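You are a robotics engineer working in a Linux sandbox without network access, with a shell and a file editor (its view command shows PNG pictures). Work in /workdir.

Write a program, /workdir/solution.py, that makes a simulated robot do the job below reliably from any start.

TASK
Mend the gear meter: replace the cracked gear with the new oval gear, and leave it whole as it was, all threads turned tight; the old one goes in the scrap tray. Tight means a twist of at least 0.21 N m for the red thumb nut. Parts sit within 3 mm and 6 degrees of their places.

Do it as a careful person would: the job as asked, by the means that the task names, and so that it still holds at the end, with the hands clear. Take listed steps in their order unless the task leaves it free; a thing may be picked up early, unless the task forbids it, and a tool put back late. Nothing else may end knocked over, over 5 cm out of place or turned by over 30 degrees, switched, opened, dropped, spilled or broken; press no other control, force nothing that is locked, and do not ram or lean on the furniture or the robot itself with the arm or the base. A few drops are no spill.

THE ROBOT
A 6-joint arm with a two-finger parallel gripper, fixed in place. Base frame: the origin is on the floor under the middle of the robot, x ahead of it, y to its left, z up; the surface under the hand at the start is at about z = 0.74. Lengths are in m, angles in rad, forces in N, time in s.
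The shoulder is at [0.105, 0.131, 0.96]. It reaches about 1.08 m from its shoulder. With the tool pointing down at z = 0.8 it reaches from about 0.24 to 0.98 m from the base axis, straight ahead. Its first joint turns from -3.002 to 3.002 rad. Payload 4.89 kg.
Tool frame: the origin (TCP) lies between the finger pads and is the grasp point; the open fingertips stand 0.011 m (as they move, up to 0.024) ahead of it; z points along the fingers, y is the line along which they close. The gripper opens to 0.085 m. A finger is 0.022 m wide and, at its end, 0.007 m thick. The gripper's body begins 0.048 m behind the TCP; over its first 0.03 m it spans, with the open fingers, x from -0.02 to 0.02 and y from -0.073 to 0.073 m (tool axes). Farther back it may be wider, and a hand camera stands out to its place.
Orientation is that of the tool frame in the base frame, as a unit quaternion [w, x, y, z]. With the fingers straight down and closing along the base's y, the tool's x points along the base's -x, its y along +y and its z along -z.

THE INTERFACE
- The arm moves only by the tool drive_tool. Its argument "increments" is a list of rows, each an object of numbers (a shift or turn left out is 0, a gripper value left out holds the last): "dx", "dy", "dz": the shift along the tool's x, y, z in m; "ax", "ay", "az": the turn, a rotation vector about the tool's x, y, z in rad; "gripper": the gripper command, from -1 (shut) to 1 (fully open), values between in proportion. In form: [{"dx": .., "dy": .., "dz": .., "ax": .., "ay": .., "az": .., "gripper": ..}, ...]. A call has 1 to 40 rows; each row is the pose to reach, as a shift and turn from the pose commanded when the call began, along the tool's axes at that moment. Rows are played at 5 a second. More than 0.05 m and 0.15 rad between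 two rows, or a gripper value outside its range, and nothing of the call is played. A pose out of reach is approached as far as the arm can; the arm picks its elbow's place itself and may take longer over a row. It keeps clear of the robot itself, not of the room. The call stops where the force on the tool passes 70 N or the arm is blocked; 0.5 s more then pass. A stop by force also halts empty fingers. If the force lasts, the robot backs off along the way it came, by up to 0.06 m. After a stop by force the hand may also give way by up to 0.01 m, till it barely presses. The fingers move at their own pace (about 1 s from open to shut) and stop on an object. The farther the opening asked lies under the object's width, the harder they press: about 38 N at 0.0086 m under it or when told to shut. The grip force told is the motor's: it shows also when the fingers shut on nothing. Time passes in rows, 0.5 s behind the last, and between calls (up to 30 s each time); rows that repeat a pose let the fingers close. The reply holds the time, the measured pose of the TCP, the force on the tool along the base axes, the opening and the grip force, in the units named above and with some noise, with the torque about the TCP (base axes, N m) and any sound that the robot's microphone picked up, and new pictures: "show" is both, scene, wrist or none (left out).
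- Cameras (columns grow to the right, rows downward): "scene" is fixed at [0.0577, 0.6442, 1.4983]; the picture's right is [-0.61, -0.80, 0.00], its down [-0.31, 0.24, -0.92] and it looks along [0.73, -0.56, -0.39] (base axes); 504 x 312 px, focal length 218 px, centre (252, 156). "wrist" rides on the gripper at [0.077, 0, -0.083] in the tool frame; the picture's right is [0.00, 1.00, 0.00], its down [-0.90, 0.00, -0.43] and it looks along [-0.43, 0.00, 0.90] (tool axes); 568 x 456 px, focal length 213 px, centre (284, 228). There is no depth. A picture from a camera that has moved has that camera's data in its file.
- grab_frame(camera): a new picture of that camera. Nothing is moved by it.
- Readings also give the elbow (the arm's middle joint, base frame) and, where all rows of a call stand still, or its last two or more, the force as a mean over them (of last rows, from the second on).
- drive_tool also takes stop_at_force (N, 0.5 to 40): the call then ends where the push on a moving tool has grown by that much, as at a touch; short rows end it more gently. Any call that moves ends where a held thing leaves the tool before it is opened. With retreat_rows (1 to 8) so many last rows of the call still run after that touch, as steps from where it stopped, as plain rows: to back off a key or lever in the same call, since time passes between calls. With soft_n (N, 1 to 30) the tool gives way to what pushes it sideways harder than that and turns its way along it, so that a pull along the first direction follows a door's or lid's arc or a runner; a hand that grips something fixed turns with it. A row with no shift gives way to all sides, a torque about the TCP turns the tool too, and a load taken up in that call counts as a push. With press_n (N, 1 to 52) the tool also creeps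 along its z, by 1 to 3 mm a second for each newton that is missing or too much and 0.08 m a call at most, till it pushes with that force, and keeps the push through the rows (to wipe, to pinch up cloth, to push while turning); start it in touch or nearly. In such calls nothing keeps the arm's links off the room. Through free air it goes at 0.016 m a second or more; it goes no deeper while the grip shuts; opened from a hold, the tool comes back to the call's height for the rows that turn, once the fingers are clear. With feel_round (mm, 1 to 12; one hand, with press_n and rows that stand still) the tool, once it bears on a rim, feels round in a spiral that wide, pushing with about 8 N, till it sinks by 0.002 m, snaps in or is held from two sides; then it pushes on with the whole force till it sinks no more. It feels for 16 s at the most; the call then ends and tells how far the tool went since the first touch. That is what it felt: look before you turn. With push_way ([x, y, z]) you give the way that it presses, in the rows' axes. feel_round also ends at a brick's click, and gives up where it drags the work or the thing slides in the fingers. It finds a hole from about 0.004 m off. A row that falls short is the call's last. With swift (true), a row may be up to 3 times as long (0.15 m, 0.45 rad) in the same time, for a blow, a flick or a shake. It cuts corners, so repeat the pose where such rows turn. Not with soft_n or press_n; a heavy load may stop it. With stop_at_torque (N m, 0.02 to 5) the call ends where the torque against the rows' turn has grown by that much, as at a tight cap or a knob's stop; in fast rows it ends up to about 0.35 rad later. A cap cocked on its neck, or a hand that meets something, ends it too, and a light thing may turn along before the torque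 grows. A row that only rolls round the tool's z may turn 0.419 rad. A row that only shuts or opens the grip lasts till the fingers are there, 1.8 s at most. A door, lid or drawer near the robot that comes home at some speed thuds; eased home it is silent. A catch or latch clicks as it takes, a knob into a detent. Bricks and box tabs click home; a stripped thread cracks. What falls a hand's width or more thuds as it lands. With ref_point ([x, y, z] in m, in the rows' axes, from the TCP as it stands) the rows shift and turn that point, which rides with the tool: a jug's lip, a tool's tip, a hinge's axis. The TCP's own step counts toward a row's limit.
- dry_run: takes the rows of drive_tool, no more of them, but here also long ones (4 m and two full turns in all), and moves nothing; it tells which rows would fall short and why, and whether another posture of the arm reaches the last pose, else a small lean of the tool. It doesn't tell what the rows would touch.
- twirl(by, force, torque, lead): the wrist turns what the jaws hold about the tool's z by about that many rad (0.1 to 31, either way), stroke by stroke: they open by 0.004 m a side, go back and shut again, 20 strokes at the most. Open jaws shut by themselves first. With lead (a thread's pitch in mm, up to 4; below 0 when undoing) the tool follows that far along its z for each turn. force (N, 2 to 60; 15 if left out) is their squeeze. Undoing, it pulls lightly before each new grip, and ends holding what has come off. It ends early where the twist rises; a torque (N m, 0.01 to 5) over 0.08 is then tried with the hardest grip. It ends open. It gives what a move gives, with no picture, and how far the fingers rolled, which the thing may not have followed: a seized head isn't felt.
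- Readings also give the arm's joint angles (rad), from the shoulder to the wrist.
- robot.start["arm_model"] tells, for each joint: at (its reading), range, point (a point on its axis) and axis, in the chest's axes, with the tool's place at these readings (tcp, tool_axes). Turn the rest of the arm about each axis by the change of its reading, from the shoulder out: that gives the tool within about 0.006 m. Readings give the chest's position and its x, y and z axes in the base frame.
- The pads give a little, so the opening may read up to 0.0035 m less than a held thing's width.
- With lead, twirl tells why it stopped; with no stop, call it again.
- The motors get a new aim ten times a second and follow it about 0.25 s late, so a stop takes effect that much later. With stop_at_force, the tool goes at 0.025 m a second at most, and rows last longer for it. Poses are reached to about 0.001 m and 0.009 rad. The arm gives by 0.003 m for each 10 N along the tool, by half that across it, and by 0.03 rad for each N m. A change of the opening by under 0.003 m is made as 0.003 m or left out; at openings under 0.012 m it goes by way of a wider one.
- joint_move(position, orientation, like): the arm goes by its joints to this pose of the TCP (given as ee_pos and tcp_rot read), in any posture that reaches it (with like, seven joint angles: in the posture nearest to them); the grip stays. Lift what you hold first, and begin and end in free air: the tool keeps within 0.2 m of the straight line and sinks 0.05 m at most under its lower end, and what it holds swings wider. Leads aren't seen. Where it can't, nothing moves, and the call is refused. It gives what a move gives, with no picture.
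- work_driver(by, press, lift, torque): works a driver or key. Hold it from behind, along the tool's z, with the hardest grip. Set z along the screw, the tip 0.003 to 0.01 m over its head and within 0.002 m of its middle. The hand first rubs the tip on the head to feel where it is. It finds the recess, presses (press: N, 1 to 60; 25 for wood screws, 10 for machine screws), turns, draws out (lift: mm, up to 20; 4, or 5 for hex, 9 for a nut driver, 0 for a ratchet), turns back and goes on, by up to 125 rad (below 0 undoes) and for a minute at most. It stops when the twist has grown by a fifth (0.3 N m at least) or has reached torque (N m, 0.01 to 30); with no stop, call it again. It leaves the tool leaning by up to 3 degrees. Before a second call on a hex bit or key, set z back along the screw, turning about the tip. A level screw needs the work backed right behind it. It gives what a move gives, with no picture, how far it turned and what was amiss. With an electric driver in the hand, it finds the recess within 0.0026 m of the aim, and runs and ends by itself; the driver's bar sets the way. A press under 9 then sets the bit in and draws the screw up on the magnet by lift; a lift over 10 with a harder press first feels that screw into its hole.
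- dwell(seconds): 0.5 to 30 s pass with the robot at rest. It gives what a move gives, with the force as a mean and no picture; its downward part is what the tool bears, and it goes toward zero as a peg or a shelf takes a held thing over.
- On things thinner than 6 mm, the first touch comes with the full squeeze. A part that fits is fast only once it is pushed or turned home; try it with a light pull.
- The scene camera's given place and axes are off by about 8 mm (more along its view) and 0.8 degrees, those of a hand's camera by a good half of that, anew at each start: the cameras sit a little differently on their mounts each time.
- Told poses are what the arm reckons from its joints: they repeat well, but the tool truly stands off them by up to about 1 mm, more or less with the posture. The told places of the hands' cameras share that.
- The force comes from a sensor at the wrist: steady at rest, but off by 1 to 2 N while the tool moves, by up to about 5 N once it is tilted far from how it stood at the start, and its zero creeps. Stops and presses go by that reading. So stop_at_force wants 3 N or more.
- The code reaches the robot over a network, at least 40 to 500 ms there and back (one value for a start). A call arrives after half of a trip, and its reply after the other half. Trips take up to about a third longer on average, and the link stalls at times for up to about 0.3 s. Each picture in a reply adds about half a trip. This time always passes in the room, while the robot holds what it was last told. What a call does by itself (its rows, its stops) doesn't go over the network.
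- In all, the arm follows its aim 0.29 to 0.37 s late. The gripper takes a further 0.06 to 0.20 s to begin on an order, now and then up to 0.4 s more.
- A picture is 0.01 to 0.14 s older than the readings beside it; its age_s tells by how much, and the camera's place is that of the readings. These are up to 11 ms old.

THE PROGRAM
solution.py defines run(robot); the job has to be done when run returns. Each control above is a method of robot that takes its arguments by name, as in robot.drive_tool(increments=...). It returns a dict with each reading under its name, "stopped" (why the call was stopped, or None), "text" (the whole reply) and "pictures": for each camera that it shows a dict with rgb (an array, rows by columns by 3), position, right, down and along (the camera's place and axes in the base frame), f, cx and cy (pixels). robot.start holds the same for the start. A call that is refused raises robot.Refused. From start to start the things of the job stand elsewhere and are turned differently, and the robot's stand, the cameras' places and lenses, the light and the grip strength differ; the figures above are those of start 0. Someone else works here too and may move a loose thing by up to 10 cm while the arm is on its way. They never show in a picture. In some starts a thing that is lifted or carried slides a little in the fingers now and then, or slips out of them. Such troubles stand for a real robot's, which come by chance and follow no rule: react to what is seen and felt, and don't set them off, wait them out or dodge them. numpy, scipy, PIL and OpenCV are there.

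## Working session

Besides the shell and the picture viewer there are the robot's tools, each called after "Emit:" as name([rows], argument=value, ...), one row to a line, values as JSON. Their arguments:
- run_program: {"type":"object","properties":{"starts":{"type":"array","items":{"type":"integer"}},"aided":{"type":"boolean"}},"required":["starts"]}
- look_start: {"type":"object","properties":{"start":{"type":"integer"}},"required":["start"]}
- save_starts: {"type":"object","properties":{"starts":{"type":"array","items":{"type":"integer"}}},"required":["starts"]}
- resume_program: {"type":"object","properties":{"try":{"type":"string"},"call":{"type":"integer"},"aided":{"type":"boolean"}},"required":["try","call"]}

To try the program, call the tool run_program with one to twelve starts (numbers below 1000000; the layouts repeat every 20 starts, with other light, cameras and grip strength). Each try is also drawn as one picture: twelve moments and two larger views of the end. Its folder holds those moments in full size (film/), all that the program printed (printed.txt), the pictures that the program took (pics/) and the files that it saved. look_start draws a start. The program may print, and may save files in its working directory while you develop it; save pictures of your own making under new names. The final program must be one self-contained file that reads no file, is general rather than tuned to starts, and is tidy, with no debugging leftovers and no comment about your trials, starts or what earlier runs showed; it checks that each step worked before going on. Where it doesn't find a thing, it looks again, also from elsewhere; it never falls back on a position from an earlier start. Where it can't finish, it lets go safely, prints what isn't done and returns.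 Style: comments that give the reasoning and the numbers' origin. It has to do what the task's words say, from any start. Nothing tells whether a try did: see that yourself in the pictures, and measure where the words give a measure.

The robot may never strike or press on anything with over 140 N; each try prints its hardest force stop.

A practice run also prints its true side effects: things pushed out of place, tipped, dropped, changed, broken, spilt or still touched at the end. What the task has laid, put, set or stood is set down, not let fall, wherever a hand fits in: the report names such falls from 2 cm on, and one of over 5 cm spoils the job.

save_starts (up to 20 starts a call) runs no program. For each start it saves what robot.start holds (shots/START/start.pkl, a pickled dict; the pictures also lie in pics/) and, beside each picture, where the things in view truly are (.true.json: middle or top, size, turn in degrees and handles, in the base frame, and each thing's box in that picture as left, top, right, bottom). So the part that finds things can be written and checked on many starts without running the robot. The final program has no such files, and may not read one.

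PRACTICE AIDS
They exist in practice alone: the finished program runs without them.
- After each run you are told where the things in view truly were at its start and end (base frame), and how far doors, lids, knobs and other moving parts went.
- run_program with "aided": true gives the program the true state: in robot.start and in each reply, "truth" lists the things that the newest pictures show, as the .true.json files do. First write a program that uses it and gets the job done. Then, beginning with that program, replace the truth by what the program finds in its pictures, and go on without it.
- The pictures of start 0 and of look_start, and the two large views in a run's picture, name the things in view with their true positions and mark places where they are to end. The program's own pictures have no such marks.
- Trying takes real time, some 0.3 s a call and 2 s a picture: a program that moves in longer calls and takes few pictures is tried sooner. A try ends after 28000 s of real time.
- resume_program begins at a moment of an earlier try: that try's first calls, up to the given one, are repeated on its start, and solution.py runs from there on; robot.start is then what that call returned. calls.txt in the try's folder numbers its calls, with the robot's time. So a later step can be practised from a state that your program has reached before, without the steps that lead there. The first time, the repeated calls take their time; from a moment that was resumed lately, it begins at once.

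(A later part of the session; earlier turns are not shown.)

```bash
        b=part.held; r=ch(s,part); d=untwist(inverse(b)@part.held)
        if np.abs(d).max()>1e-6 or not r: print('   ',P.n,'hold',part.name,r,(d*1000).round(1))
        return r
    Job.check_hold=ch2
    exec(CFG.get('code',''),globals(),dict(P=P,rng=rng,seed=seed))
    with open('out.txt','w',buffering=1) as f, contextlib.redirect_stdout(f):
        try: _run(P)
        except Exception: traceback.print_exc(file=f)
        print('END',P.n,P.t)
    a=P.job.arm
    pickle.dump(dict(log=P.log,frame=a.frame,mount=a.mount,white=a.white),open('log2.pkl','wb'))
EOF
cat > dev/build.py <<'EOF'
import sys
src=''.join(open(f'/workdir/dev/parts/{f}.py').read() for f in ('a_geometry','b_models','c_vision','d_arm','e_job'))
if len(sys.argv)>1:
    code=open(sys.argv[1]).read() if sys.argv[1]!='dev' else ''
    src+=open('/workdir/dev/harness.py').read().replace('%CFG%',repr({'code':code}))
open('/workdir/solution.py','w').write(src); compile(src,'solution.py','exec'); print(len(src.split('\n')),'lines')
EOF
python3 dev/build.py && cat > /tmp/t10.py <<'EOF'
import sys; sys.path.insert(0,'/workdir')
from solution import *
import pickle,time
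np.set_printoptions(suppress=True,precision=1)
class R: start=pickle.load(open('/workdir/shots/0/start.pkl','rb'))
J=Job(R); J.arm.frame=pose(0.67,0.14,0.74,-QUARTER)
def rep(p):
    t=time.time(); g,w=J.plan_grasp(p); print(p.name,g[:3,3]*1000,'tip',round((g[2,3]-tip_reach(w))*1000,1),'h',round(math.degrees(heading_of(g))),g[:3,2],w,round(time.time()-t,2))
for n in J.nuts: n.pose=pose(n.seat[0,3],0,NUT_LOOSE); rep(n); n.pose=pose(*n.wish); rep(n)
for p in J.plates: rep(p); p.pose=pose(*p.wish); rep(p)
J.old.pose=pose(-.0155,0,.026); J.rotor.pose=pose(.0155,0,.026,QUARTER); rep(J.old)
for y in (0,1,2,3): J.new.pose=pose(-.07,.08,0,y); rep(J.new)
n=J.nuts[0]
for T in (pose(0.2,-.23,.0138,0,QUARTER),pose(0.2,-.23,.0144,0,math.pi),pose(0.03,-.041,.0065)):
    n.pose=T; rep(n)
    if T[0,3]>.1: print('  tilted',J.deepest_grasp(n,apply(T,[0,0,.01]),.0275,0,CAMERA_UP,0)[:3,3]*1000)
J.new.pose=pose(0.25,-.28,.0115,QUARTER,0,QUARTER); rep(J.new); print(J.new.pose[:3,2],J.deepest_grasp(J.new,apply(J.new.pose,[0,0,.025]),.0128,0,CAMERA_UP,0)[:3,3]*1000)
J.new.pose=None; n.pose=None
for p in J.plates[:2]:
    p.pose=pose(0.2,-.23,p.kind.height,0,0,math.pi); rep(p)
    for pt,_,w in J.closing_lines(p):
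        if pt[0]>0.22 and abs(_[1])>.9: print('  tilted',J.deepest_grasp(p,pt,w,0,CAMERA_UP,0)[:3,3]*1000)
    p.pose=pose(0.0,-.08,p.kind.size[1]/2,0,0,QUARTER); rep(p); p.pose=None
EOF
python3 /tmp/t10.py
```

```text
1257 lines
left nut [-45.    0.   97.8] tip 73.8 h 0 [ 0.  0. -1.] 0.0275 0.0
left nut [ -35.  -205.    25.5] tip 1.5 h 0 [ 0.  0. -1.] 0.0275 0.0
right nut [45.   0.  97.8] tip 73.8 h 0 [ 0.  0. -1.] 0.0275 0.0
right nut [  35.  -205.    25.5] tip 1.5 h 0 [ 0.  0. -1.] 0.0275 0.0
counter head [-0.   0.  87.1] tip 65.0 h 0 [ 0.  0. -1.] 0.044 0.01
counter head [-135.  -125.    23.6] tip 1.5 h 0 [ 0.  0. -1.] 0.044 0.0
bearing cover [-0.   0.  71.7] tip 51.0 h 0 [ 0.  0. -1.] 0.052000000000000005 0.01
bearing cover [ 135.  -125.    22.2] tip 1.5 h 0 [ 0.  0. -1.] 0.052000000000000005 0.0
sealing plate [-0.   0.  56.8] tip 37.0 h 0 [ 0.  0. -1.] 0.056 0.0Traceback (most recent call last):
  File "/tmp/t10.py", line 10, in <module>
    for p in J.plates: rep(p); p.pose=pose(*p.wish); rep(p)
                                                     ~~~^^^
  File "/tmp/t10.py", line 8, in rep
    t=time.time(); g,w=J.plan_grasp(p); print(p.name,g[:3,3]*1000,'tip',round((g[2,3]-tip_reach(w))*1000,1),'h',round(math.degrees(heading_of(g))),g[:3,2],w,round(time.time()-t,2))
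                       ~~~~~~~~~~~~^^^
  File "/workdir/solution.py", line 860, in plan_grasp
    raise Failure(f"the fingers have no room at the {part.name}")
solution.Failure: the fingers have no room at the sealing plate
```

```bash
cd /workdir && ls -la . dev dev/parts && wc -l dev/parts/* && cat dev/parts/a_geometry.py dev/parts/b_models.py
```

```text
.:
total 92
drwxr-xr-x  7 agent agent  4096 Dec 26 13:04 .
drwxr-xr-x 22 root  root   4096 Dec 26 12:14 ..
drwxr-xr-x  3 agent agent  4096 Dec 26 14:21 dev
drwxr-xr-x  2 agent agent  4096 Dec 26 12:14 pics
drwxr-xr-x 31 agent agent  4096 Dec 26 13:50 runs
drwxr-xr-x 22 agent agent  4096 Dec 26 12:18 shots
-rw-r--r--  1 agent agent 65338 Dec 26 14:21 solution.py
drwxr-xr-x  3 agent agent  4096 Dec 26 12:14 start0

dev:
total 72
drwxr-xr-x 3 agent agent  4096 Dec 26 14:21 .
drwxr-xr-x 7 agent agent  4096 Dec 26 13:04 ..
-rw-r--r-- 1 agent agent 10775 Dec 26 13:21 aided.py
-rw-r--r-- 1 agent agent  5492 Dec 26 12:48 base.py
-rw-r--r-- 1 agent agent   413 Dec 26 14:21 build.py
-rw-r--r-- 1 agent agent  8835 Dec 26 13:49 drops.py
-rw-r--r-- 1 agent agent  2674 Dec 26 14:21 harness.py
-rw-r--r-- 1 agent agent   935 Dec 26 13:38 held.py
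-rw-r--r-- 1 agent agent   971 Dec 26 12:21 mont.py
drwxr-xr-x 2 agent agent  4096 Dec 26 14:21 parts
-rw-r--r-- 1 agent agent   627 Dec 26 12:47 showlog.py
-rw-r--r-- 1 agent agent  2699 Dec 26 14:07 vis.py
-rw-r--r-- 1 agent agent  3490 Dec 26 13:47 vis0.py

dev/parts:
total 84
drwxr-xr-x 2 agent agent  4096 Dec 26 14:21 .
drwxr-xr-x 3 agent agent  4096 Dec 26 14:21 ..
-rw-r--r-- 1 agent agent  5366 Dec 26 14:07 a_geometry.py
-rw-r--r-- 1 agent agent  5917 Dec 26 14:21 b_models.py
-rw-r--r-- 1 agent agent 13702 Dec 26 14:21 c_vision.py
-rw-r--r-- 1 agent agent  6378 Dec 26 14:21 d_arm.py
-rw-r--r-- 1 agent agent 33975 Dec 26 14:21 e_job.py
  129 dev/parts/a_geometry.py
  111 dev/parts/b_models.py
  241 dev/parts/c_vision.py
  143 dev/parts/d_arm.py
  632 dev/parts/e_job.py
 1256 total
import math

import cv2
import numpy as np
from scipy.spatial.transform import Rotation

MM = 0.001


# ---------------------------------------------------------------- poses (4 x 4 matrices)

def pose(x=0.0, y=0.0, z=0.0, yaw=0.0, pitch=0.0, roll=0.0):
    result = np.eye(4)
    result[:3, :3] = Rotation.from_euler("ZYX", [yaw, pitch, roll]).as_matrix()
    result[:3, 3] = x, y, z
    return result


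def twist(six):
    """The pose for a shift (first three) and a rotation vector (last three)."""
    result = np.eye(4)
    result[:3, :3] = cv2.Rodrigues(np.array(six[3:], float))[0]
    result[:3, 3] = six[:3]
    return result


def untwist(frame):
    return np.r_[frame[:3, 3], Rotation.from_matrix(frame[:3, :3]).as_rotvec()]


def inverse(frame):
    return np.linalg.inv(frame)


def apply(frame, points):
    return np.asarray(points) @ frame[:3, :3].T + frame[:3, 3]


def yaw_of(frame):
    return math.atan2(frame[1, 0], frame[0, 0])


def wrap(angle, period=2 * math.pi):
    return (angle + period / 2) % period - period / 2


# ---------------------------------------------------------------- shapes (made in mm)

def oval(length, width, x=0.0, y=0.0, corners=24):
    angle = np.arange(corners) * 2 * math.pi / corners
    return np.c_[x + length / 2 * np.cos(angle), y + width / 2 * np.sin(angle)]


def disc(diameter, x=0.0, y=0.0):
    return oval(diameter, diameter, x, y, 24 if diameter > 20 else 12)


def rectangle(length, width, x=0.0, y=0.0, radius=0.0):
    points = []
    for quarter, (sx, sy) in enumerate(((1, 1), (-1, 1), (-1, -1), (1, -1))):
        for step in (range(4) if radius else (0,)):
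            angle = (quarter + step / 3) * math.pi / 2
            points.append((x + sx * (length / 2 - radius) + radius * math.cos(angle),
                           y + sy * (width / 2 - radius) + radius * math.sin(angle)))
    return np.array(points)


class Prism:
    """A convex outline (anticlockwise), drawn out between two heights."""

    def __init__(self, outline, low, high):
        self.outline, self.low, self.high = outline * MM, low * MM, high * MM
        side = np.roll(self.outline, -1, 0) - self.outline
        side /= np.linalg.norm(side, axis=1, keepdims=True)
        self.normals = np.r_[np.c_[side[:, 1], -side[:, 0], 0 * side[:, 0]], [[0, 0, 1], [0, 0, -1]]]
        self.offsets = np.r_[(self.normals[:-2, :2] * self.outline).sum(1), self.high, -self.low]
        self.corners = np.array([(*p, z) for z in (self.low, self.high) for p in self.outline])

    def depth(self, points):
        """How far each point lies inside; below zero, about its distance outside."""
        return (self.offsets - points @ self.normals.T).min(-1)

    def entry(self, eye, rays):
        """The multiple of each ray at which it enters (0.3 mm deep, so no graze), or infinity."""
        room = self.offsets - 0.3 * MM - self.normals @ eye
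        rate = rays @ self.normals.T
        cut = room / np.where(np.abs(rate) < 1e-9, 1e-9, rate)
        enter = np.where(rate <= -1e-9, cut, 0).max(-1)
        return np.where(enter < np.where(rate > -1e-9, cut, np.inf).min(-1), enter, np.inf)


class Shape:
    """Solids, and flat marks (outline, height, +1 or -1 for the way they face) such as holes.
    Screens are solids that only hide. All edges are sampled every 2 mm or closer."""

    def __init__(self, solids, marks=(), screens=()):
        self.solids = [Prism(*solid) for solid in solids]
        self.screens = self.solids + [Prism(*solid) for solid in screens]
        self.corners = np.concatenate([solid.corners for solid in self.solids])
        up, edges = np.array([0.0, 0.0, 1.0]), []
        for solid in self.solids:
            count = len(solid.outline)
            low, high = solid.corners[:count], solid.corners[count:]
            for i in range(count):
                side, before = solid.normals[i], solid.normals[(i - 1) % count]
                edges += [(high[i], high[(i + 1) % count], up, side, True),
                          (low[i], low[(i + 1) % count], -up, side, True),
                          (low[i], high[i], side, before, side @ before < 0.5)]
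        for outline, height, facing in marks:
            ring = np.c_[outline, np.full(len(outline), height)] * MM
            edges += [(a, b, facing * up, facing * up, True) for a, b in zip(ring, np.roll(ring, -1, 0))]
        samples = []
        for a, b, *faces in edges:
            length = np.linalg.norm(b - a)
            count = math.ceil(length / (2 * MM))
            samples += [(a + (b - a) * (i + 0.5) / count, (b - a) / length, *faces) for i in range(count)]
        self.points, self.tangents, self.face_a, self.face_b, self.sharp = map(np.array, zip(*samples))

    def facing(self, eyes, which=slice(None)):
        """Which samples show from each eye: creases that face it, and outlines of round sides."""
        points, a, b = self.points[which], self.face_a[which], self.face_b[which]
        front_a, front_b = eyes @ a.T > (points * a).sum(1), eyes @ b.T > (points * b).sum(1)
        return np.where(self.sharp[which], front_a | front_b, front_a ^ front_b)

    def edges_seen_from(self, eye):
        seen = np.flatnonzero(self.facing(eye))
        for solid in self.screens:
            seen = seen[solid.entry(eye, self.points[seen] - eye) >= 1]
        return self.points[seen], self.tangents[seen]


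# ---------------------------------------------------------------- the meter and its parts
# Sizes are the meter's own, in mm. A part's origin is the middle of its underside. The meter's
# frame stands on the bench: x along the studs, y toward the back, z up.

STUD_X, STUD_TOP = 45, 85
SHAFT_X, POCKET_FLOOR, POCKET_TOP = 15.5, 26, 42


def holes(diameter, x, height, facing):
    return [(disc(diameter, side * x), height, facing) for side in (-1, 1)]


def tray(length, width, height, wall=4):
    return ([(rectangle(length, width), 0, wall)]
            + [(rectangle(length, wall, 0, side * (width - wall) / 2), 0, height) for side in (-1, 1)]
            + [(rectangle(wall, width, side * (length - wall) / 2), 0, height) for side in (-1, 1)])


class Kind:
    """What a thing looks like and where it can be held. Patches are points inside it that show its
    colour. A grip is a point between two faces, the axis across them and their distance; the axis
    "round" stands for any diameter."""

    def __init__(self, shape, colour, patches, grips=(), plate=False):
        self.shape, self.colour, self.patches = shape, colour, np.array(patches, float) * MM
        self.grips = [(np.array(point) * MM, axis, width * MM) for point, axis, width in grips]
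        self.plate, self.size = plate, np.ptp(shape.corners, axis=0)
        self.height = self.size[2]
        self.middle = np.array([0, 0, self.height / 2])


def spread_over(xs, ys, z):
    return [(x, y, z) for x in xs for y in ys]


def gear(colour):
    shape = Shape([(oval(37.4, 23), 0, 16), (disc(12.8), 16, 31)], [(disc(5.6), 31, 1), (disc(5.6), 0, -1)])
    return Kind(shape, colour, spread_over((10, -10), (3, -3), 10) + [(4.5, 0, 27), (-4.5, 0, 27)],
                [((0, 0, 25), "round", 12.8), ((0, 0, 8), "y", 22.5)])


def flat_plate(length, width, height, marks, colour):
    grips = [((x, 0, height / 2), "y", width) for x in (0, 30, -30)]
    grips += [((x, side * (width / 2 - 6), height / 2), "z", height) for x in (0, 30, -30) for side in (1, -1)]
    return Kind(Shape([(rectangle(length, width, radius=5), 0, height)], marks), colour,
                spread_over((0, -25, 25, -48, 48), (19, -19), height / 2), grips, plate=True)


NUT = Kind(Shape([(disc(27.6), 5.7, 14.4), (disc(16), 0, 5.7)], [(disc(8), 14.4, 1), (disc(8), 0, -1)]),
           "red", spread_over((7, -7), (7, -7), 10), [((0, 0, 10), "round", 27.5)])
NEW_GEAR, OLD_GEAR, ROTOR = gear("white"), gear("brown"), gear("blue")
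SEALING = flat_plate(114, 56, 8, holes(9, STUD_X, 8, 1) + holes(14, SHAFT_X, 8, 1)
                     + holes(9, STUD_X, 0, -1) + holes(14, SHAFT_X, 0, -1), "green")
COVER = flat_plate(110, 52, 14, holes(9, STUD_X, 14, 1) + holes(9, STUD_X, 0, -1) + holes(14, SHAFT_X, 0, -1),
                   "grey")
COUNTER = Kind(Shape([(rectangle(110, 29.5, radius=5), 0, 6), (rectangle(39, 43), 0, 20)],
                     [(rectangle(32.5, 18.5, 0, 3), 20, 1)] + holes(9, STUD_X, 6, 1) + holes(9, STUD_X, 0, -1)),
               "dark", spread_over((35, -35, 50, -50), (9, -9), 3),
               [((0, 0, 10), "y", 44), ((38, 0, 3), "y", 30), ((-38, 0, 3), "y", 30),
                ((0, 15, 10), "z", 20), ((0, -15, 10), "z", 20)], plate=True)
SCRAP_TRAY = Kind(Shape(tray(120, 90, 22)), "red", spread_over((45, -45, 0), (30, -30), 3))

BASE_PLATE = (rectangle(170, 96), 0, 6.5)
HOUSING = (rectangle(110, 52), 0, 42)
PIPES = (rectangle(26, 92), 0, 36)
STUDS = [(disc(8, side * STUD_X), 0, STUD_TOP) for side in (-1, 1)]
BODY = [Prism(*solid) for solid in (BASE_PLATE, HOUSING, PIPES, *STUDS)]
METER = Kind(Shape([(disc(27.6, side * STUD_X), 75.7, 84.4) for side in (-1, 1)]
                   + [(rectangle(110, 52, radius=5), 50, 64), (rectangle(110, 29.5, radius=5), 64, 70),
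                      (rectangle(39, 43), 64, 84), BASE_PLATE],
                   holes(7.5, STUD_X, 84.4, 1) + [(rectangle(32.5, 18.5, 0, 3), 84, 1)],
                   [(rectangle(114, 56), 42, 50), HOUSING, PIPES]),
             "red", spread_over((52, 38, -38, -52), (7, -7), 82))


# ---------------------------------------------------------------- the hand

def tip_reach(opening):
    """How far the fingertips stand ahead of the TCP: they swing on links 57 mm long."""
    return 0.0106 + math.sqrt(0.057 ** 2 - (opening / 2 - 0.005) ** 2) - math.sqrt(0.057 ** 2 - 0.0375 ** 2)


def hand_solids(opening):
    """Pads, their links and the palm in the tool's frame, a little oversize."""
    half, tip = opening / MM / 2 - 1, tip_reach(opening) / MM + 1
    return ([Prism(rectangle(width, thick, 0, side * (half + gap + thick / 2)), -90, tip - back)
             for side in (-1, 1) for width, thick, gap, back in ((24, 10, 0, 0), (24, 16, 0, 10), (40, 50, 4, 36))]
            + [Prism(rectangle(60, 100), -120, -46)])


def hand_points(opening):
    """Points on the skin of the fingers, their links, the palm and the camera, in the tool's frame."""
    half, tip = opening / MM / 2, tip_reach(opening) / MM
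    fingers = [(x, side * (half + out), tip - back) for side in (-1, 1) for x in np.linspace(-11, 11, 5)
               for out, back in ((0, 0), (7, 0), (0, 6), (0, 12), (10, 12), (0, 24), (14, 24), (22, 38))]
    palm = [(x, y * (half + 31), z) for x in (-20, 0, 20) for y in np.linspace(-1, 1, 9) for z in (-48, -65)]
    wrist = [(*point, z) for point in oval(84, 84, corners=16) for z in (-85, -120)]
    camera = [(x, y, z) for x, z in ((55, -66), (75, -66), (98, -76)) for y in (-25, 0, 25)]
    return np.array(fingers + palm + wrist + camera) * MM


def hand(x, y, z, heading=0.0, tilt=0.0, lean=0.0):
    """The tool pointing down, closing along y, its camera toward -x; then tilted about the closing
    line (above zero the camera sinks), leant across that line, and turned."""
    return pose(x, y, z, heading, roll=lean) @ pose(pitch=math.pi - tilt)


def heading_of(tool):
    return math.atan2(-tool[0, 1], tool[1, 1])
```

```bash
cd /workdir && cat dev/parts/c_vision.py dev/parts/d_arm.py
```

```text
# ---------------------------------------------------------------- seeing

def colour_mask(rgb, colour):
    """Where a picture, scaled so that the grey bench reads (1, 1, 1), has this colour."""
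    r, g, b = cv2.split(rgb + 0.03)
    high, low = np.maximum(np.maximum(r, g), b), np.minimum(np.minimum(r, g), b)
    if colour == "white":
        return (high < 1.3 * low) & (g > 1.08 * cv2.blur(g, (41, 41)))
    return {"red": (r > 1.9 * g) & (r > 1.9 * b),
            "green": (g > 1.35 * r) & (g > 1.1 * b),
            "brown": (r > 1.15 * g) & (r < 1.9 * g) & (g > 1.2 * b),
            "blue": b > 1.5 * r,
            "dark": (high < 0.55) & (high < 1.6 * low),
            "grey": (high < 1.3 * low) & (low > 0.3)}[colour]


class View:
    """One picture with its camera's pose, and per pixel the depth of known things that hide others."""

    DIRECTIONS = 8

    def __init__(self, picture, white, camera):
        self.camera, self.focal = camera, picture["f"]
        self.centre = np.array([picture["cx"], picture["cy"]]) - 0.5
        self.rgb = cv2.GaussianBlur((picture["rgb"] / white).astype(np.float32), (0, 0), 0.6)
        self.log = np.log(self.rgb + 0.3)  # an edge then counts the same in light and in shade
        self.depth = np.full(self.rgb.shape[:2], np.inf, np.float32)
        self.depth[:4] = self.depth[-4:] = self.depth[:, :4] = self.depth[:, -4:] = 0
        self.masks, self.edge_maps = {}, None

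    def pixels(self, points):
        """Pixels of points given in the camera's frame."""
        return points[..., :2] / np.maximum(points[..., 2:], 0.005) * self.focal + self.centre

    def cells(self, points):
        """Row and column of such points, and whether nothing known hides them."""
        pixel = np.rint(self.pixels(points)).astype(np.int32)
        cell = pixel[..., 1].clip(0, self.depth.shape[0] - 1), pixel[..., 0].clip(0, self.depth.shape[1] - 1)
        return cell, (points[..., 2] > 0.005) & (points[..., 2] < self.depth[cell] + 2 * MM)

    def screen(self, solids, frame):
        """Enters known solids, standing at this pose, as hiding what lies behind them."""
        to_camera = inverse(self.camera) @ frame
        back = inverse(to_camera)
        for solid in solids:
            (rows, columns), _ = self.cells(apply(to_camera, solid.corners))
            box = np.s_[rows.min():rows.max() + 1, columns.min():columns.max() + 1]
            row, column = np.mgrid[box]
            rays = np.dstack([column - self.centre[0], row - self.centre[1], 0 * row + self.focal]) / self.focal
            self.depth[box] = np.minimum(self.depth[box], solid.entry(back[:3, 3], rays @ back[:3, :3].T))

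    def mask(self, colour):
        if colour not in self.masks:
            self.masks[colour] = cv2.GaussianBlur(colour_mask(self.rgb, colour).astype(np.float32), (0, 0), 1.2)
        return self.masks[colour]

    def edges(self, shape, placed):
        """The visible edge samples of a shape placed in the camera's frame: points, pixels, normals."""
        points, tangents = shape.edges_seen_from(inverse(placed)[:3, 3])
        seen = self.cells(apply(placed, points))[1]
        points, tangents = points[seen], tangents[seen]
        pixels = self.pixels(apply(placed, points))
        along = self.pixels(apply(placed, points + 0.1 * MM * tangents)) - pixels
        along /= np.linalg.norm(along, axis=1, keepdims=True) + 1e-12
        return points, pixels, np.c_[along[:, 1], -along[:, 0]]

    def nearest_edge(self, pixels, normals, reach):
        """Along each normal: the offset of the best edge within about reach pixels, and its merit (0 to 1)."""
        end = math.ceil(2 * reach) + 1.5
        steps = np.arange(-end, end + 0.1, 0.5)
        at = (pixels[:, None] + normals[:, None] * steps[:, None]).astype(np.float32)
        profile = cv2.remap(self.log, at[..., 0], at[..., 1], cv2.INTER_LINEAR, borderMode=cv2.BORDER_REPLICATE)
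        slope = np.linalg.norm(profile[:, 2:] - profile[:, :-2], axis=2)
        before, peak, after, steps = slope[:, :-2], slope[:, 1:-1], slope[:, 2:], steps[2:-2]
        merit = ((peak >= before) & (peak > after)) * saturate(peak) * np.exp(-0.5 * (steps / reach) ** 2)
        best = np.arange(len(merit)), merit.argmax(1)
        bend = np.minimum(before[best] - 2 * peak[best] + after[best], -1e-6)
        return steps[best[1]] + 0.25 * np.clip((before[best] - after[best]) / bend, -1, 1), merit[best]

    def rough_edges(self, shape, poses):
        """For many poses at once: the summed edge strength near some 100 samples, and their number."""
        if self.edge_maps is None:
            soft = cv2.GaussianBlur(self.log, (0, 0), 0.8)
            dx, dy = (cv2.Sobel(soft, -1, *order, scale=1 / 8) for order in ((1, 0), (0, 1)))
            total, self.edge_maps = np.sqrt((dx ** 2 + dy ** 2).sum(2)) + 1e-6, []
            for angle in np.arange(self.DIRECTIONS) * math.pi / self.DIRECTIONS:
                across = np.linalg.norm(dy * math.cos(angle) - dx * math.sin(angle), axis=2)
                strength = cv2.dilate(saturate(total) * (across / total) ** 8, np.ones((3, 3)))
                self.edge_maps.append(cv2.GaussianBlur(strength, (0, 0), 1.5))
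            self.edge_maps = np.array(self.edge_maps)
        which = slice(None, None, max(1, len(shape.points) // 100) | 1)
        placed = (inverse(self.camera) @ poses).astype(np.float32)
        turn, shift = placed[:, :3, :3].transpose(0, 2, 1), placed[:, None, :3, 3]
        pose_of, sample = np.nonzero(shape.facing(-(shift @ placed[:, :3, :3])[:, 0], which))
        points = (shape.points[which].astype(np.float32) @ turn + shift)[pose_of, sample]
        along = (shape.tangents[which].astype(np.float32) @ turn)[pose_of, sample]
        along = along[:, :2] * points[:, 2:] - points[:, :2] * along[:, 2:]
        direction = np.rint(np.arctan2(along[:, 1], along[:, 0]) / math.pi * self.DIRECTIONS).astype(int)
        cell, seen = self.cells(points)
        strength = self.edge_maps[(direction % self.DIRECTIONS, *cell)]
        return np.array([np.bincount(pose_of, weights, len(poses)) for weights in (strength * seen, seen)])


def saturate(slope):
    """A step of 6 % per pixel is clearly above the grain; stronger ones count little more."""
    return slope ** 2 / (slope ** 2 + 0.06 ** 2)


def fit(shape, views, place, spread, reaches=(4, 3, 2, 1.5, 1, 1)):
    """Draws a shape onto the pictures' edges. place(view, values) is its pose in that camera's
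    frame; the values start at zero and are expected to be about as large as spread.
    Returns the values and the merit of every edge sample."""
    spread = np.array(spread, float)
    values, unit = np.zeros(len(spread)), np.eye(len(spread))
    for reach in reaches:
        rows = []
        for view in views:
            points, pixels, normals = view.edges(shape, place(view, values * spread))
            if len(points):
                moved = [view.pixels(apply(place(view, (values + 0.01 * u) * spread), points)) for u in unit]
                rates = ((np.array(moved) - pixels) * normals).sum(2).T / 0.01
                rows.append((rates, *view.nearest_edge(pixels, normals, reach)))
        if not rows:
            return values * spread, np.zeros(1)
        rates, offsets, merit = map(np.concatenate, zip(*rows))
        step = np.zeros(len(values))
        for _ in range(5):
            weight = merit / (1 + ((offsets - rates @ step) / (0.5 * reach)) ** 2)
            step = np.linalg.solve(rates.T @ (rates * weight[:, None]) + unit, rates.T @ (weight * offsets) - values)
        values += step
    return values * spread, merit


def colour_share(kind, views, poses, patches=slice(None)):
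    """For each pose, how much of the thing's visible patches has its colour."""
    points = kind.patches[patches] @ poses[:, :3, :3].transpose(0, 2, 1) + poses[:, None, :3, 3]
    coloured = count = 0
    for view in views:
        cell, seen = view.cells(apply(inverse(view.camera), points))
        coloured, count = coloured + (view.mask(kind.colour)[cell] * seen).sum(1), count + seen.sum(1)
    return coloured / np.maximum(count, 1)


class Sighting:
    """A thing's pose as fitted from a guess. spread tells how far it may be off, in shifts (m) and
    turns (rad) along the given axes (the frame's own if none) about the thing's middle."""

    def __init__(self, kind, views, guess, spread, axes=None):
        pivot = np.eye(4) if axes is None else axes.copy()
        pivot[:3, 3] = apply(guess, kind.middle)
        rest, inverses = inverse(pivot) @ guess, {view: inverse(view.camera) @ pivot for view in views}
        values, merit = fit(kind.shape, views, lambda view, six: inverses[view] @ twist(six) @ rest,
                            np.maximum(spread, 1e-6))
        self.pose = pivot @ twist(values) @ rest
        self.colour = colour_share(kind, views, self.pose[None])[0]
        self.match = merit.sum() / (len(merit) + 10)  # so that a few samples can't make a match
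        # Between look-alike poses, each edge that is there speaks for one and each missing against.
        self.evidence = (merit * min(1, self.colour / 0.7) - 0.35).sum()


FLAT = (5 * MM, 5 * MM, 0, 0, 0, 0.1)
LEVEL = (5 * MM, 5 * MM, 5 * MM, 0, 0, 0.1)
FREE = (5 * MM, 5 * MM, 5 * MM, 0.1, 0.1, 0.1)


def best_of(count, scores, poses, kind):
    """The indices of the best poses, but only one for each centimetre of place and each lie."""
    order = np.argsort(-scores)
    middles = poses[order, :3, :3] @ kind.middle + poses[order, :3, 3]
    cells = np.rint(np.c_[middles[:, :2] / 0.01, poses[order, 2, 2] * 1.4])
    return order[np.sort(np.unique(cells, axis=0, return_index=True)[1])[:count]]


def random_poses(kind, near, radius, tumbled, random, count=300000, lies=3000):
    """Poses on the bench or in a tray within radius of near. A part that has tumbled may also be
    on a side or upside down, or lean on something close to where it fell."""
    angles = np.c_[random.uniform(-math.pi, math.pi, lies), np.zeros((lies, 2))]
    leaning = (np.arange(lies) % 2 == 0) & tumbled
    if tumbled:
        angles[:, 2] = random.choice([0, math.pi / 2, math.pi], lies)
        angles[leaning] = random.normal((yaw_of(near), 0, 0), (0.3, 0.3, 1.5), (leaning.sum(), 3))
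    turns = Rotation.from_euler("ZYX", angles).as_matrix()
    lowest = (turns[:, 2] @ kind.shape.corners.T).min(1)
    drawn = random.integers(lies, size=count)
    leaning = leaning[drawn]
    poses = np.tile(np.eye(4, dtype=np.float32), (count, 1, 1))
    poses[:, :3, :3] = turns[drawn]
    poses[:, :2, 3] = near[:2, 3] + np.where(leaning[:, None], random.normal(0, radius / 4, (count, 2)),
                                            random.uniform(-radius, radius, (count, 2)))
    over_meter = (np.abs(poses[:, :2, 3]) < (0.08, 0.05)).all(1) & tumbled
    support = np.where(over_meter, STUD_TOP * MM, np.where(leaning, 0.02, 0.004))
    poses[:, 2, 3] = random.uniform(0, support) - lowest[drawn]
    return poses


def search(kind, views, near, radius, tumbled):
    """The pose that fits best: random poses are sifted by colour, the best of them climb on a
    rough edge score, and the few winners are fitted exactly. None if the colour isn't there."""
    random = np.random.default_rng(0)
    poses = random_poses(kind, near, radius, tumbled, random)
    poses = poses[colour_share(kind, views, poses, slice(2)) > 0.6][:60000]
    if not len(poses):
        return None

    def score(poses):
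        strength, count = np.concatenate([sum(view.rough_edges(kind.shape, batch) for view in views)
                                          for batch in np.array_split(poses, len(poses) // 4000 + 1)], axis=1)
        return strength / (count + 25 * len(views)) * colour_share(kind, views, poses)

    scores = score(poses)
    levers = np.sqrt(kind.size @ kind.size - kind.size ** 2) / 2  # a turn moves the edges as far as a shift
    scale = MM / np.r_[1, 1, 1, levers] * (1, 1, tumbled, tumbled, tumbled, 1)
    for keep, step in ((400, 8), (300, 6), (200, 5), (100, 4), (60, 3), (40, 3), (30, 2), (20, 1.5), (12, 1)):
        kept = best_of(keep, scores, poses, kind)
        trials = np.repeat(poses[kept], 40, axis=0)
        jitter = random.normal(size=(len(trials), 6)) * scale * step * (random.random((len(trials), 6)) < 0.6)
        middles = trials[:, :3, :3] @ kind.middle + trials[:, :3, 3] + jitter[:, :3]
        trials[:, :3, :3] = trials[:, :3, :3] @ Rotation.from_rotvec(jitter[:, 3:]).as_matrix()
        trials[:, :3, 3] = middles - trials[:, :3, :3] @ kind.middle
        poses, scores = np.r_[poses[kept], trials], np.r_[scores[kept], score(trials)]

    def best_fit(guesses):
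        return max((Sighting(kind, views, guess, FREE if tumbled else FLAT) for guess in guesses),
                   key=lambda sighting: sighting.evidence)

    best = best_fit(poses[best_of(8, scores, poses, kind)].astype(float))
    # Turned end for end or over, most parts look nearly the same: let the details decide.
    twins = [pose(yaw=yaw) for yaw in (0, math.pi)]
    twins += [pose(z=kind.height, roll=math.pi) @ twin for twin in twins if tumbled]
    return best_fit(best.pose @ twin for twin in twins)


def bare_bench(view, xs, ys):
    """Which cells of this grid on the bench are in view, grey and free of edges."""
    soft = cv2.GaussianBlur(view.log, (0, 0), 1.2)
    slope = np.sqrt(sum((cv2.Sobel(soft, -1, *order, scale=1 / 8) ** 2).sum(2) for order in ((1, 0), (0, 1))))
    bare = colour_mask(np.exp(soft) - 0.3, "grey") & (slope < 0.04)
    cell, seen = view.cells(apply(inverse(view.camera), np.dstack([xs, ys, 0 * xs])))
    return cv2.erode(bare.astype(np.uint8), np.ones((3, 3)))[cell] * seen


# ---------------------------------------------------------------- the arm

class Trouble(Exception):
    """A step didn't work; it may after another look."""


class Failure(Exception):
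    """The job can't be finished."""


def gripper(opening):
    return float(np.clip(opening / 0.085 * 2 - 1, -1, 1))


class Arm:
    """Moves and pictures in a work frame. Every move starts from the measured pose, so no error adds up."""

    def __init__(self, robot):
        self.robot, self.reply = robot, robot.start
        self.frame = np.eye(4)  # the work frame in the base frame
        self.mount = np.eye(4)  # the true camera in the frame of the told one
        self.load = None  # the width of what is held
        # The bench fills most of the first picture and is grey: that gives light and colour cast.
        self.white = np.median(robot.start["pictures"]["wrist"]["rgb"][:250].reshape(-1, 3), axis=0)

    @property
    def tool(self):
        w, x, y, z = self.reply["tcp_rot"]
        return inverse(self.frame) @ twist(np.r_[self.reply["ee_pos"], Rotation.from_quat([x, y, z, w]).as_rotvec()])

    @property
    def opening(self):
        return self.reply["gripper_width"]

    def drive(self, rows, **options):
        """Plays rows and tells whether something stopped them."""
        self.reply = self.robot.drive_tool(increments=rows, **options)
        if self.load and self.opening < self.load - 4 * MM:
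            self.load = None
            raise Trouble("it left the fingers")
        return bool(self.reply["stopped"])

    def wrist_angle(self, tool):
        """The tool's heading in the base frame, and the one that has the last joint in mid range:
        pointing away from the base, less 0.28 rad for the shoulder's offset."""
        in_base = self.frame @ tool
        middle = math.atan2(in_base[1, 3], in_base[0, 3]) - 0.28
        return middle + wrap(heading_of(in_base) - middle), middle

    def can_turn_to(self, tool):
        heading, middle = self.wrist_angle(tool)
        return abs(heading - middle) < 2.7

    def rows_to(self, goal, step):
        """Rows along the straight line to goal; a turn goes the way that avoids the wrist's stop."""
        start = self.tool
        swing = self.wrist_angle(goal)[0] - self.wrist_angle(start)[0]
        rest = untwist(inverse(start) @ pose(yaw=-swing) @ goal)[3:]
        shift = goal[:3, 3] - start[:3, 3]
        count = math.ceil(max(np.linalg.norm(shift) / step, (abs(swing) + np.linalg.norm(rest)) / 0.14, 1))
        waypoints = []
        for share in np.arange(1, count + 1) / count:
            waypoint = pose(yaw=swing * share) @ start @ twist(np.r_[0, 0, 0, rest * share])
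            waypoint[:3, 3] = start[:3, 3] + shift * share
            waypoints.append(waypoint)
        return self.rows_through(waypoints)

    def rows_through(self, waypoints):
        back = inverse(self.tool)
        return [dict(zip(("dx", "dy", "dz", "ax", "ay", "az"), untwist(back @ waypoint).tolist()))
                for waypoint in waypoints]

    def miss(self, goal):
        """Distance and angle from the tool to goal."""
        off = untwist(inverse(self.tool) @ goal)
        return np.linalg.norm(off[:3]), np.linalg.norm(off[3:])

    def move(self, goal, opening=None, within=0.005):
        """Goes through free air. The miss of a move, up to 1 mm, is taken out by one more if it matters."""
        for _ in range(3):
            while True:
                rows = self.rows_to(goal, 0.04)
                if opening is not None:
                    rows[0]["gripper"] = gripper(opening)
                played = rows[:21]  # less than a half turn, which a rotation vector could not tell apart
                before = self.miss(goal)
                if self.drive(played + played[-1:]):
                    raise Trouble("the arm met something")
                if len(played) == len(rows) or np.allclose(before, self.miss(goal), atol=0.01):
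                    break
            distance, angle = self.miss(goal)
            if distance < within and angle < 15 * within:
                return
        if distance > 0.005 or angle > 0.06:
            raise Trouble("the arm doesn't reach there")

    def feel(self, goal, force):
        """Goes slowly toward goal and tells whether it met that force on the way."""
        step = max(2 * MM, self.miss(goal)[0] / 30)
        rows = self.rows_to(goal, step)
        return self.drive(rows + rows[-1:], stop_at_force=force)

    def travel(self, goal, height=0.125, opening=None, within=0.005):
        """Up to at least height (by default the fingertips clear the studs by 15 mm), over, and down."""
        here = self.tool
        if here[2, 3] < height - 0.005:
            self.move(pose(z=height - here[2, 3]) @ here)
        if goal[2, 3] < height - 0.005:
            self.move(pose(z=height - goal[2, 3]) @ goal, opening)
        self.move(goal, opening, within)

    def open(self, opening):
        self.load = None
        self.drive([{"gripper": gripper(opening)}] * 2)

    def close_on(self, width):
        """Grips with full force, and checks by the opening that it holds what it should."""
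        self.drive([{"gripper": -1}] * 2)
        if abs(self.opening - width) > 3.5 * MM:
            raise Trouble(f"the fingers closed to {self.opening / MM:.0f} mm, not {width / MM:.0f} mm")
        self.load = self.opening

    def twist_reading(self, rows):
        """The torque about the vertical, taken at rest after these rows."""
        self.drive(rows + rows[-1:] * 3)
        return self.reply["torque"][2]

    def look(self):
        """A picture; the row that stands still makes sure that it is newer than the last move."""
        self.drive([{}], show="wrist")
        picture = self.reply["pictures"]["wrist"]
        axes = np.c_[picture["right"], picture["down"], picture["along"]]
        told = twist(np.r_[picture["position"], Rotation.from_matrix(axes).as_rotvec()])
        view = View(picture, self.white, inverse(self.frame) @ told @ self.mount)
        view.screen(hand_solids(self.opening), self.tool)
        return view

    def look_from(self, x, y, z, heading=0.0):
        """A picture with the camera (0.077 m beside and 0.083 m above the TCP) at this place."""
        self.travel(pose(x, y, z, heading) @ hand(0.077, 0, -0.083), opening=0.085)
        return self.look()
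```

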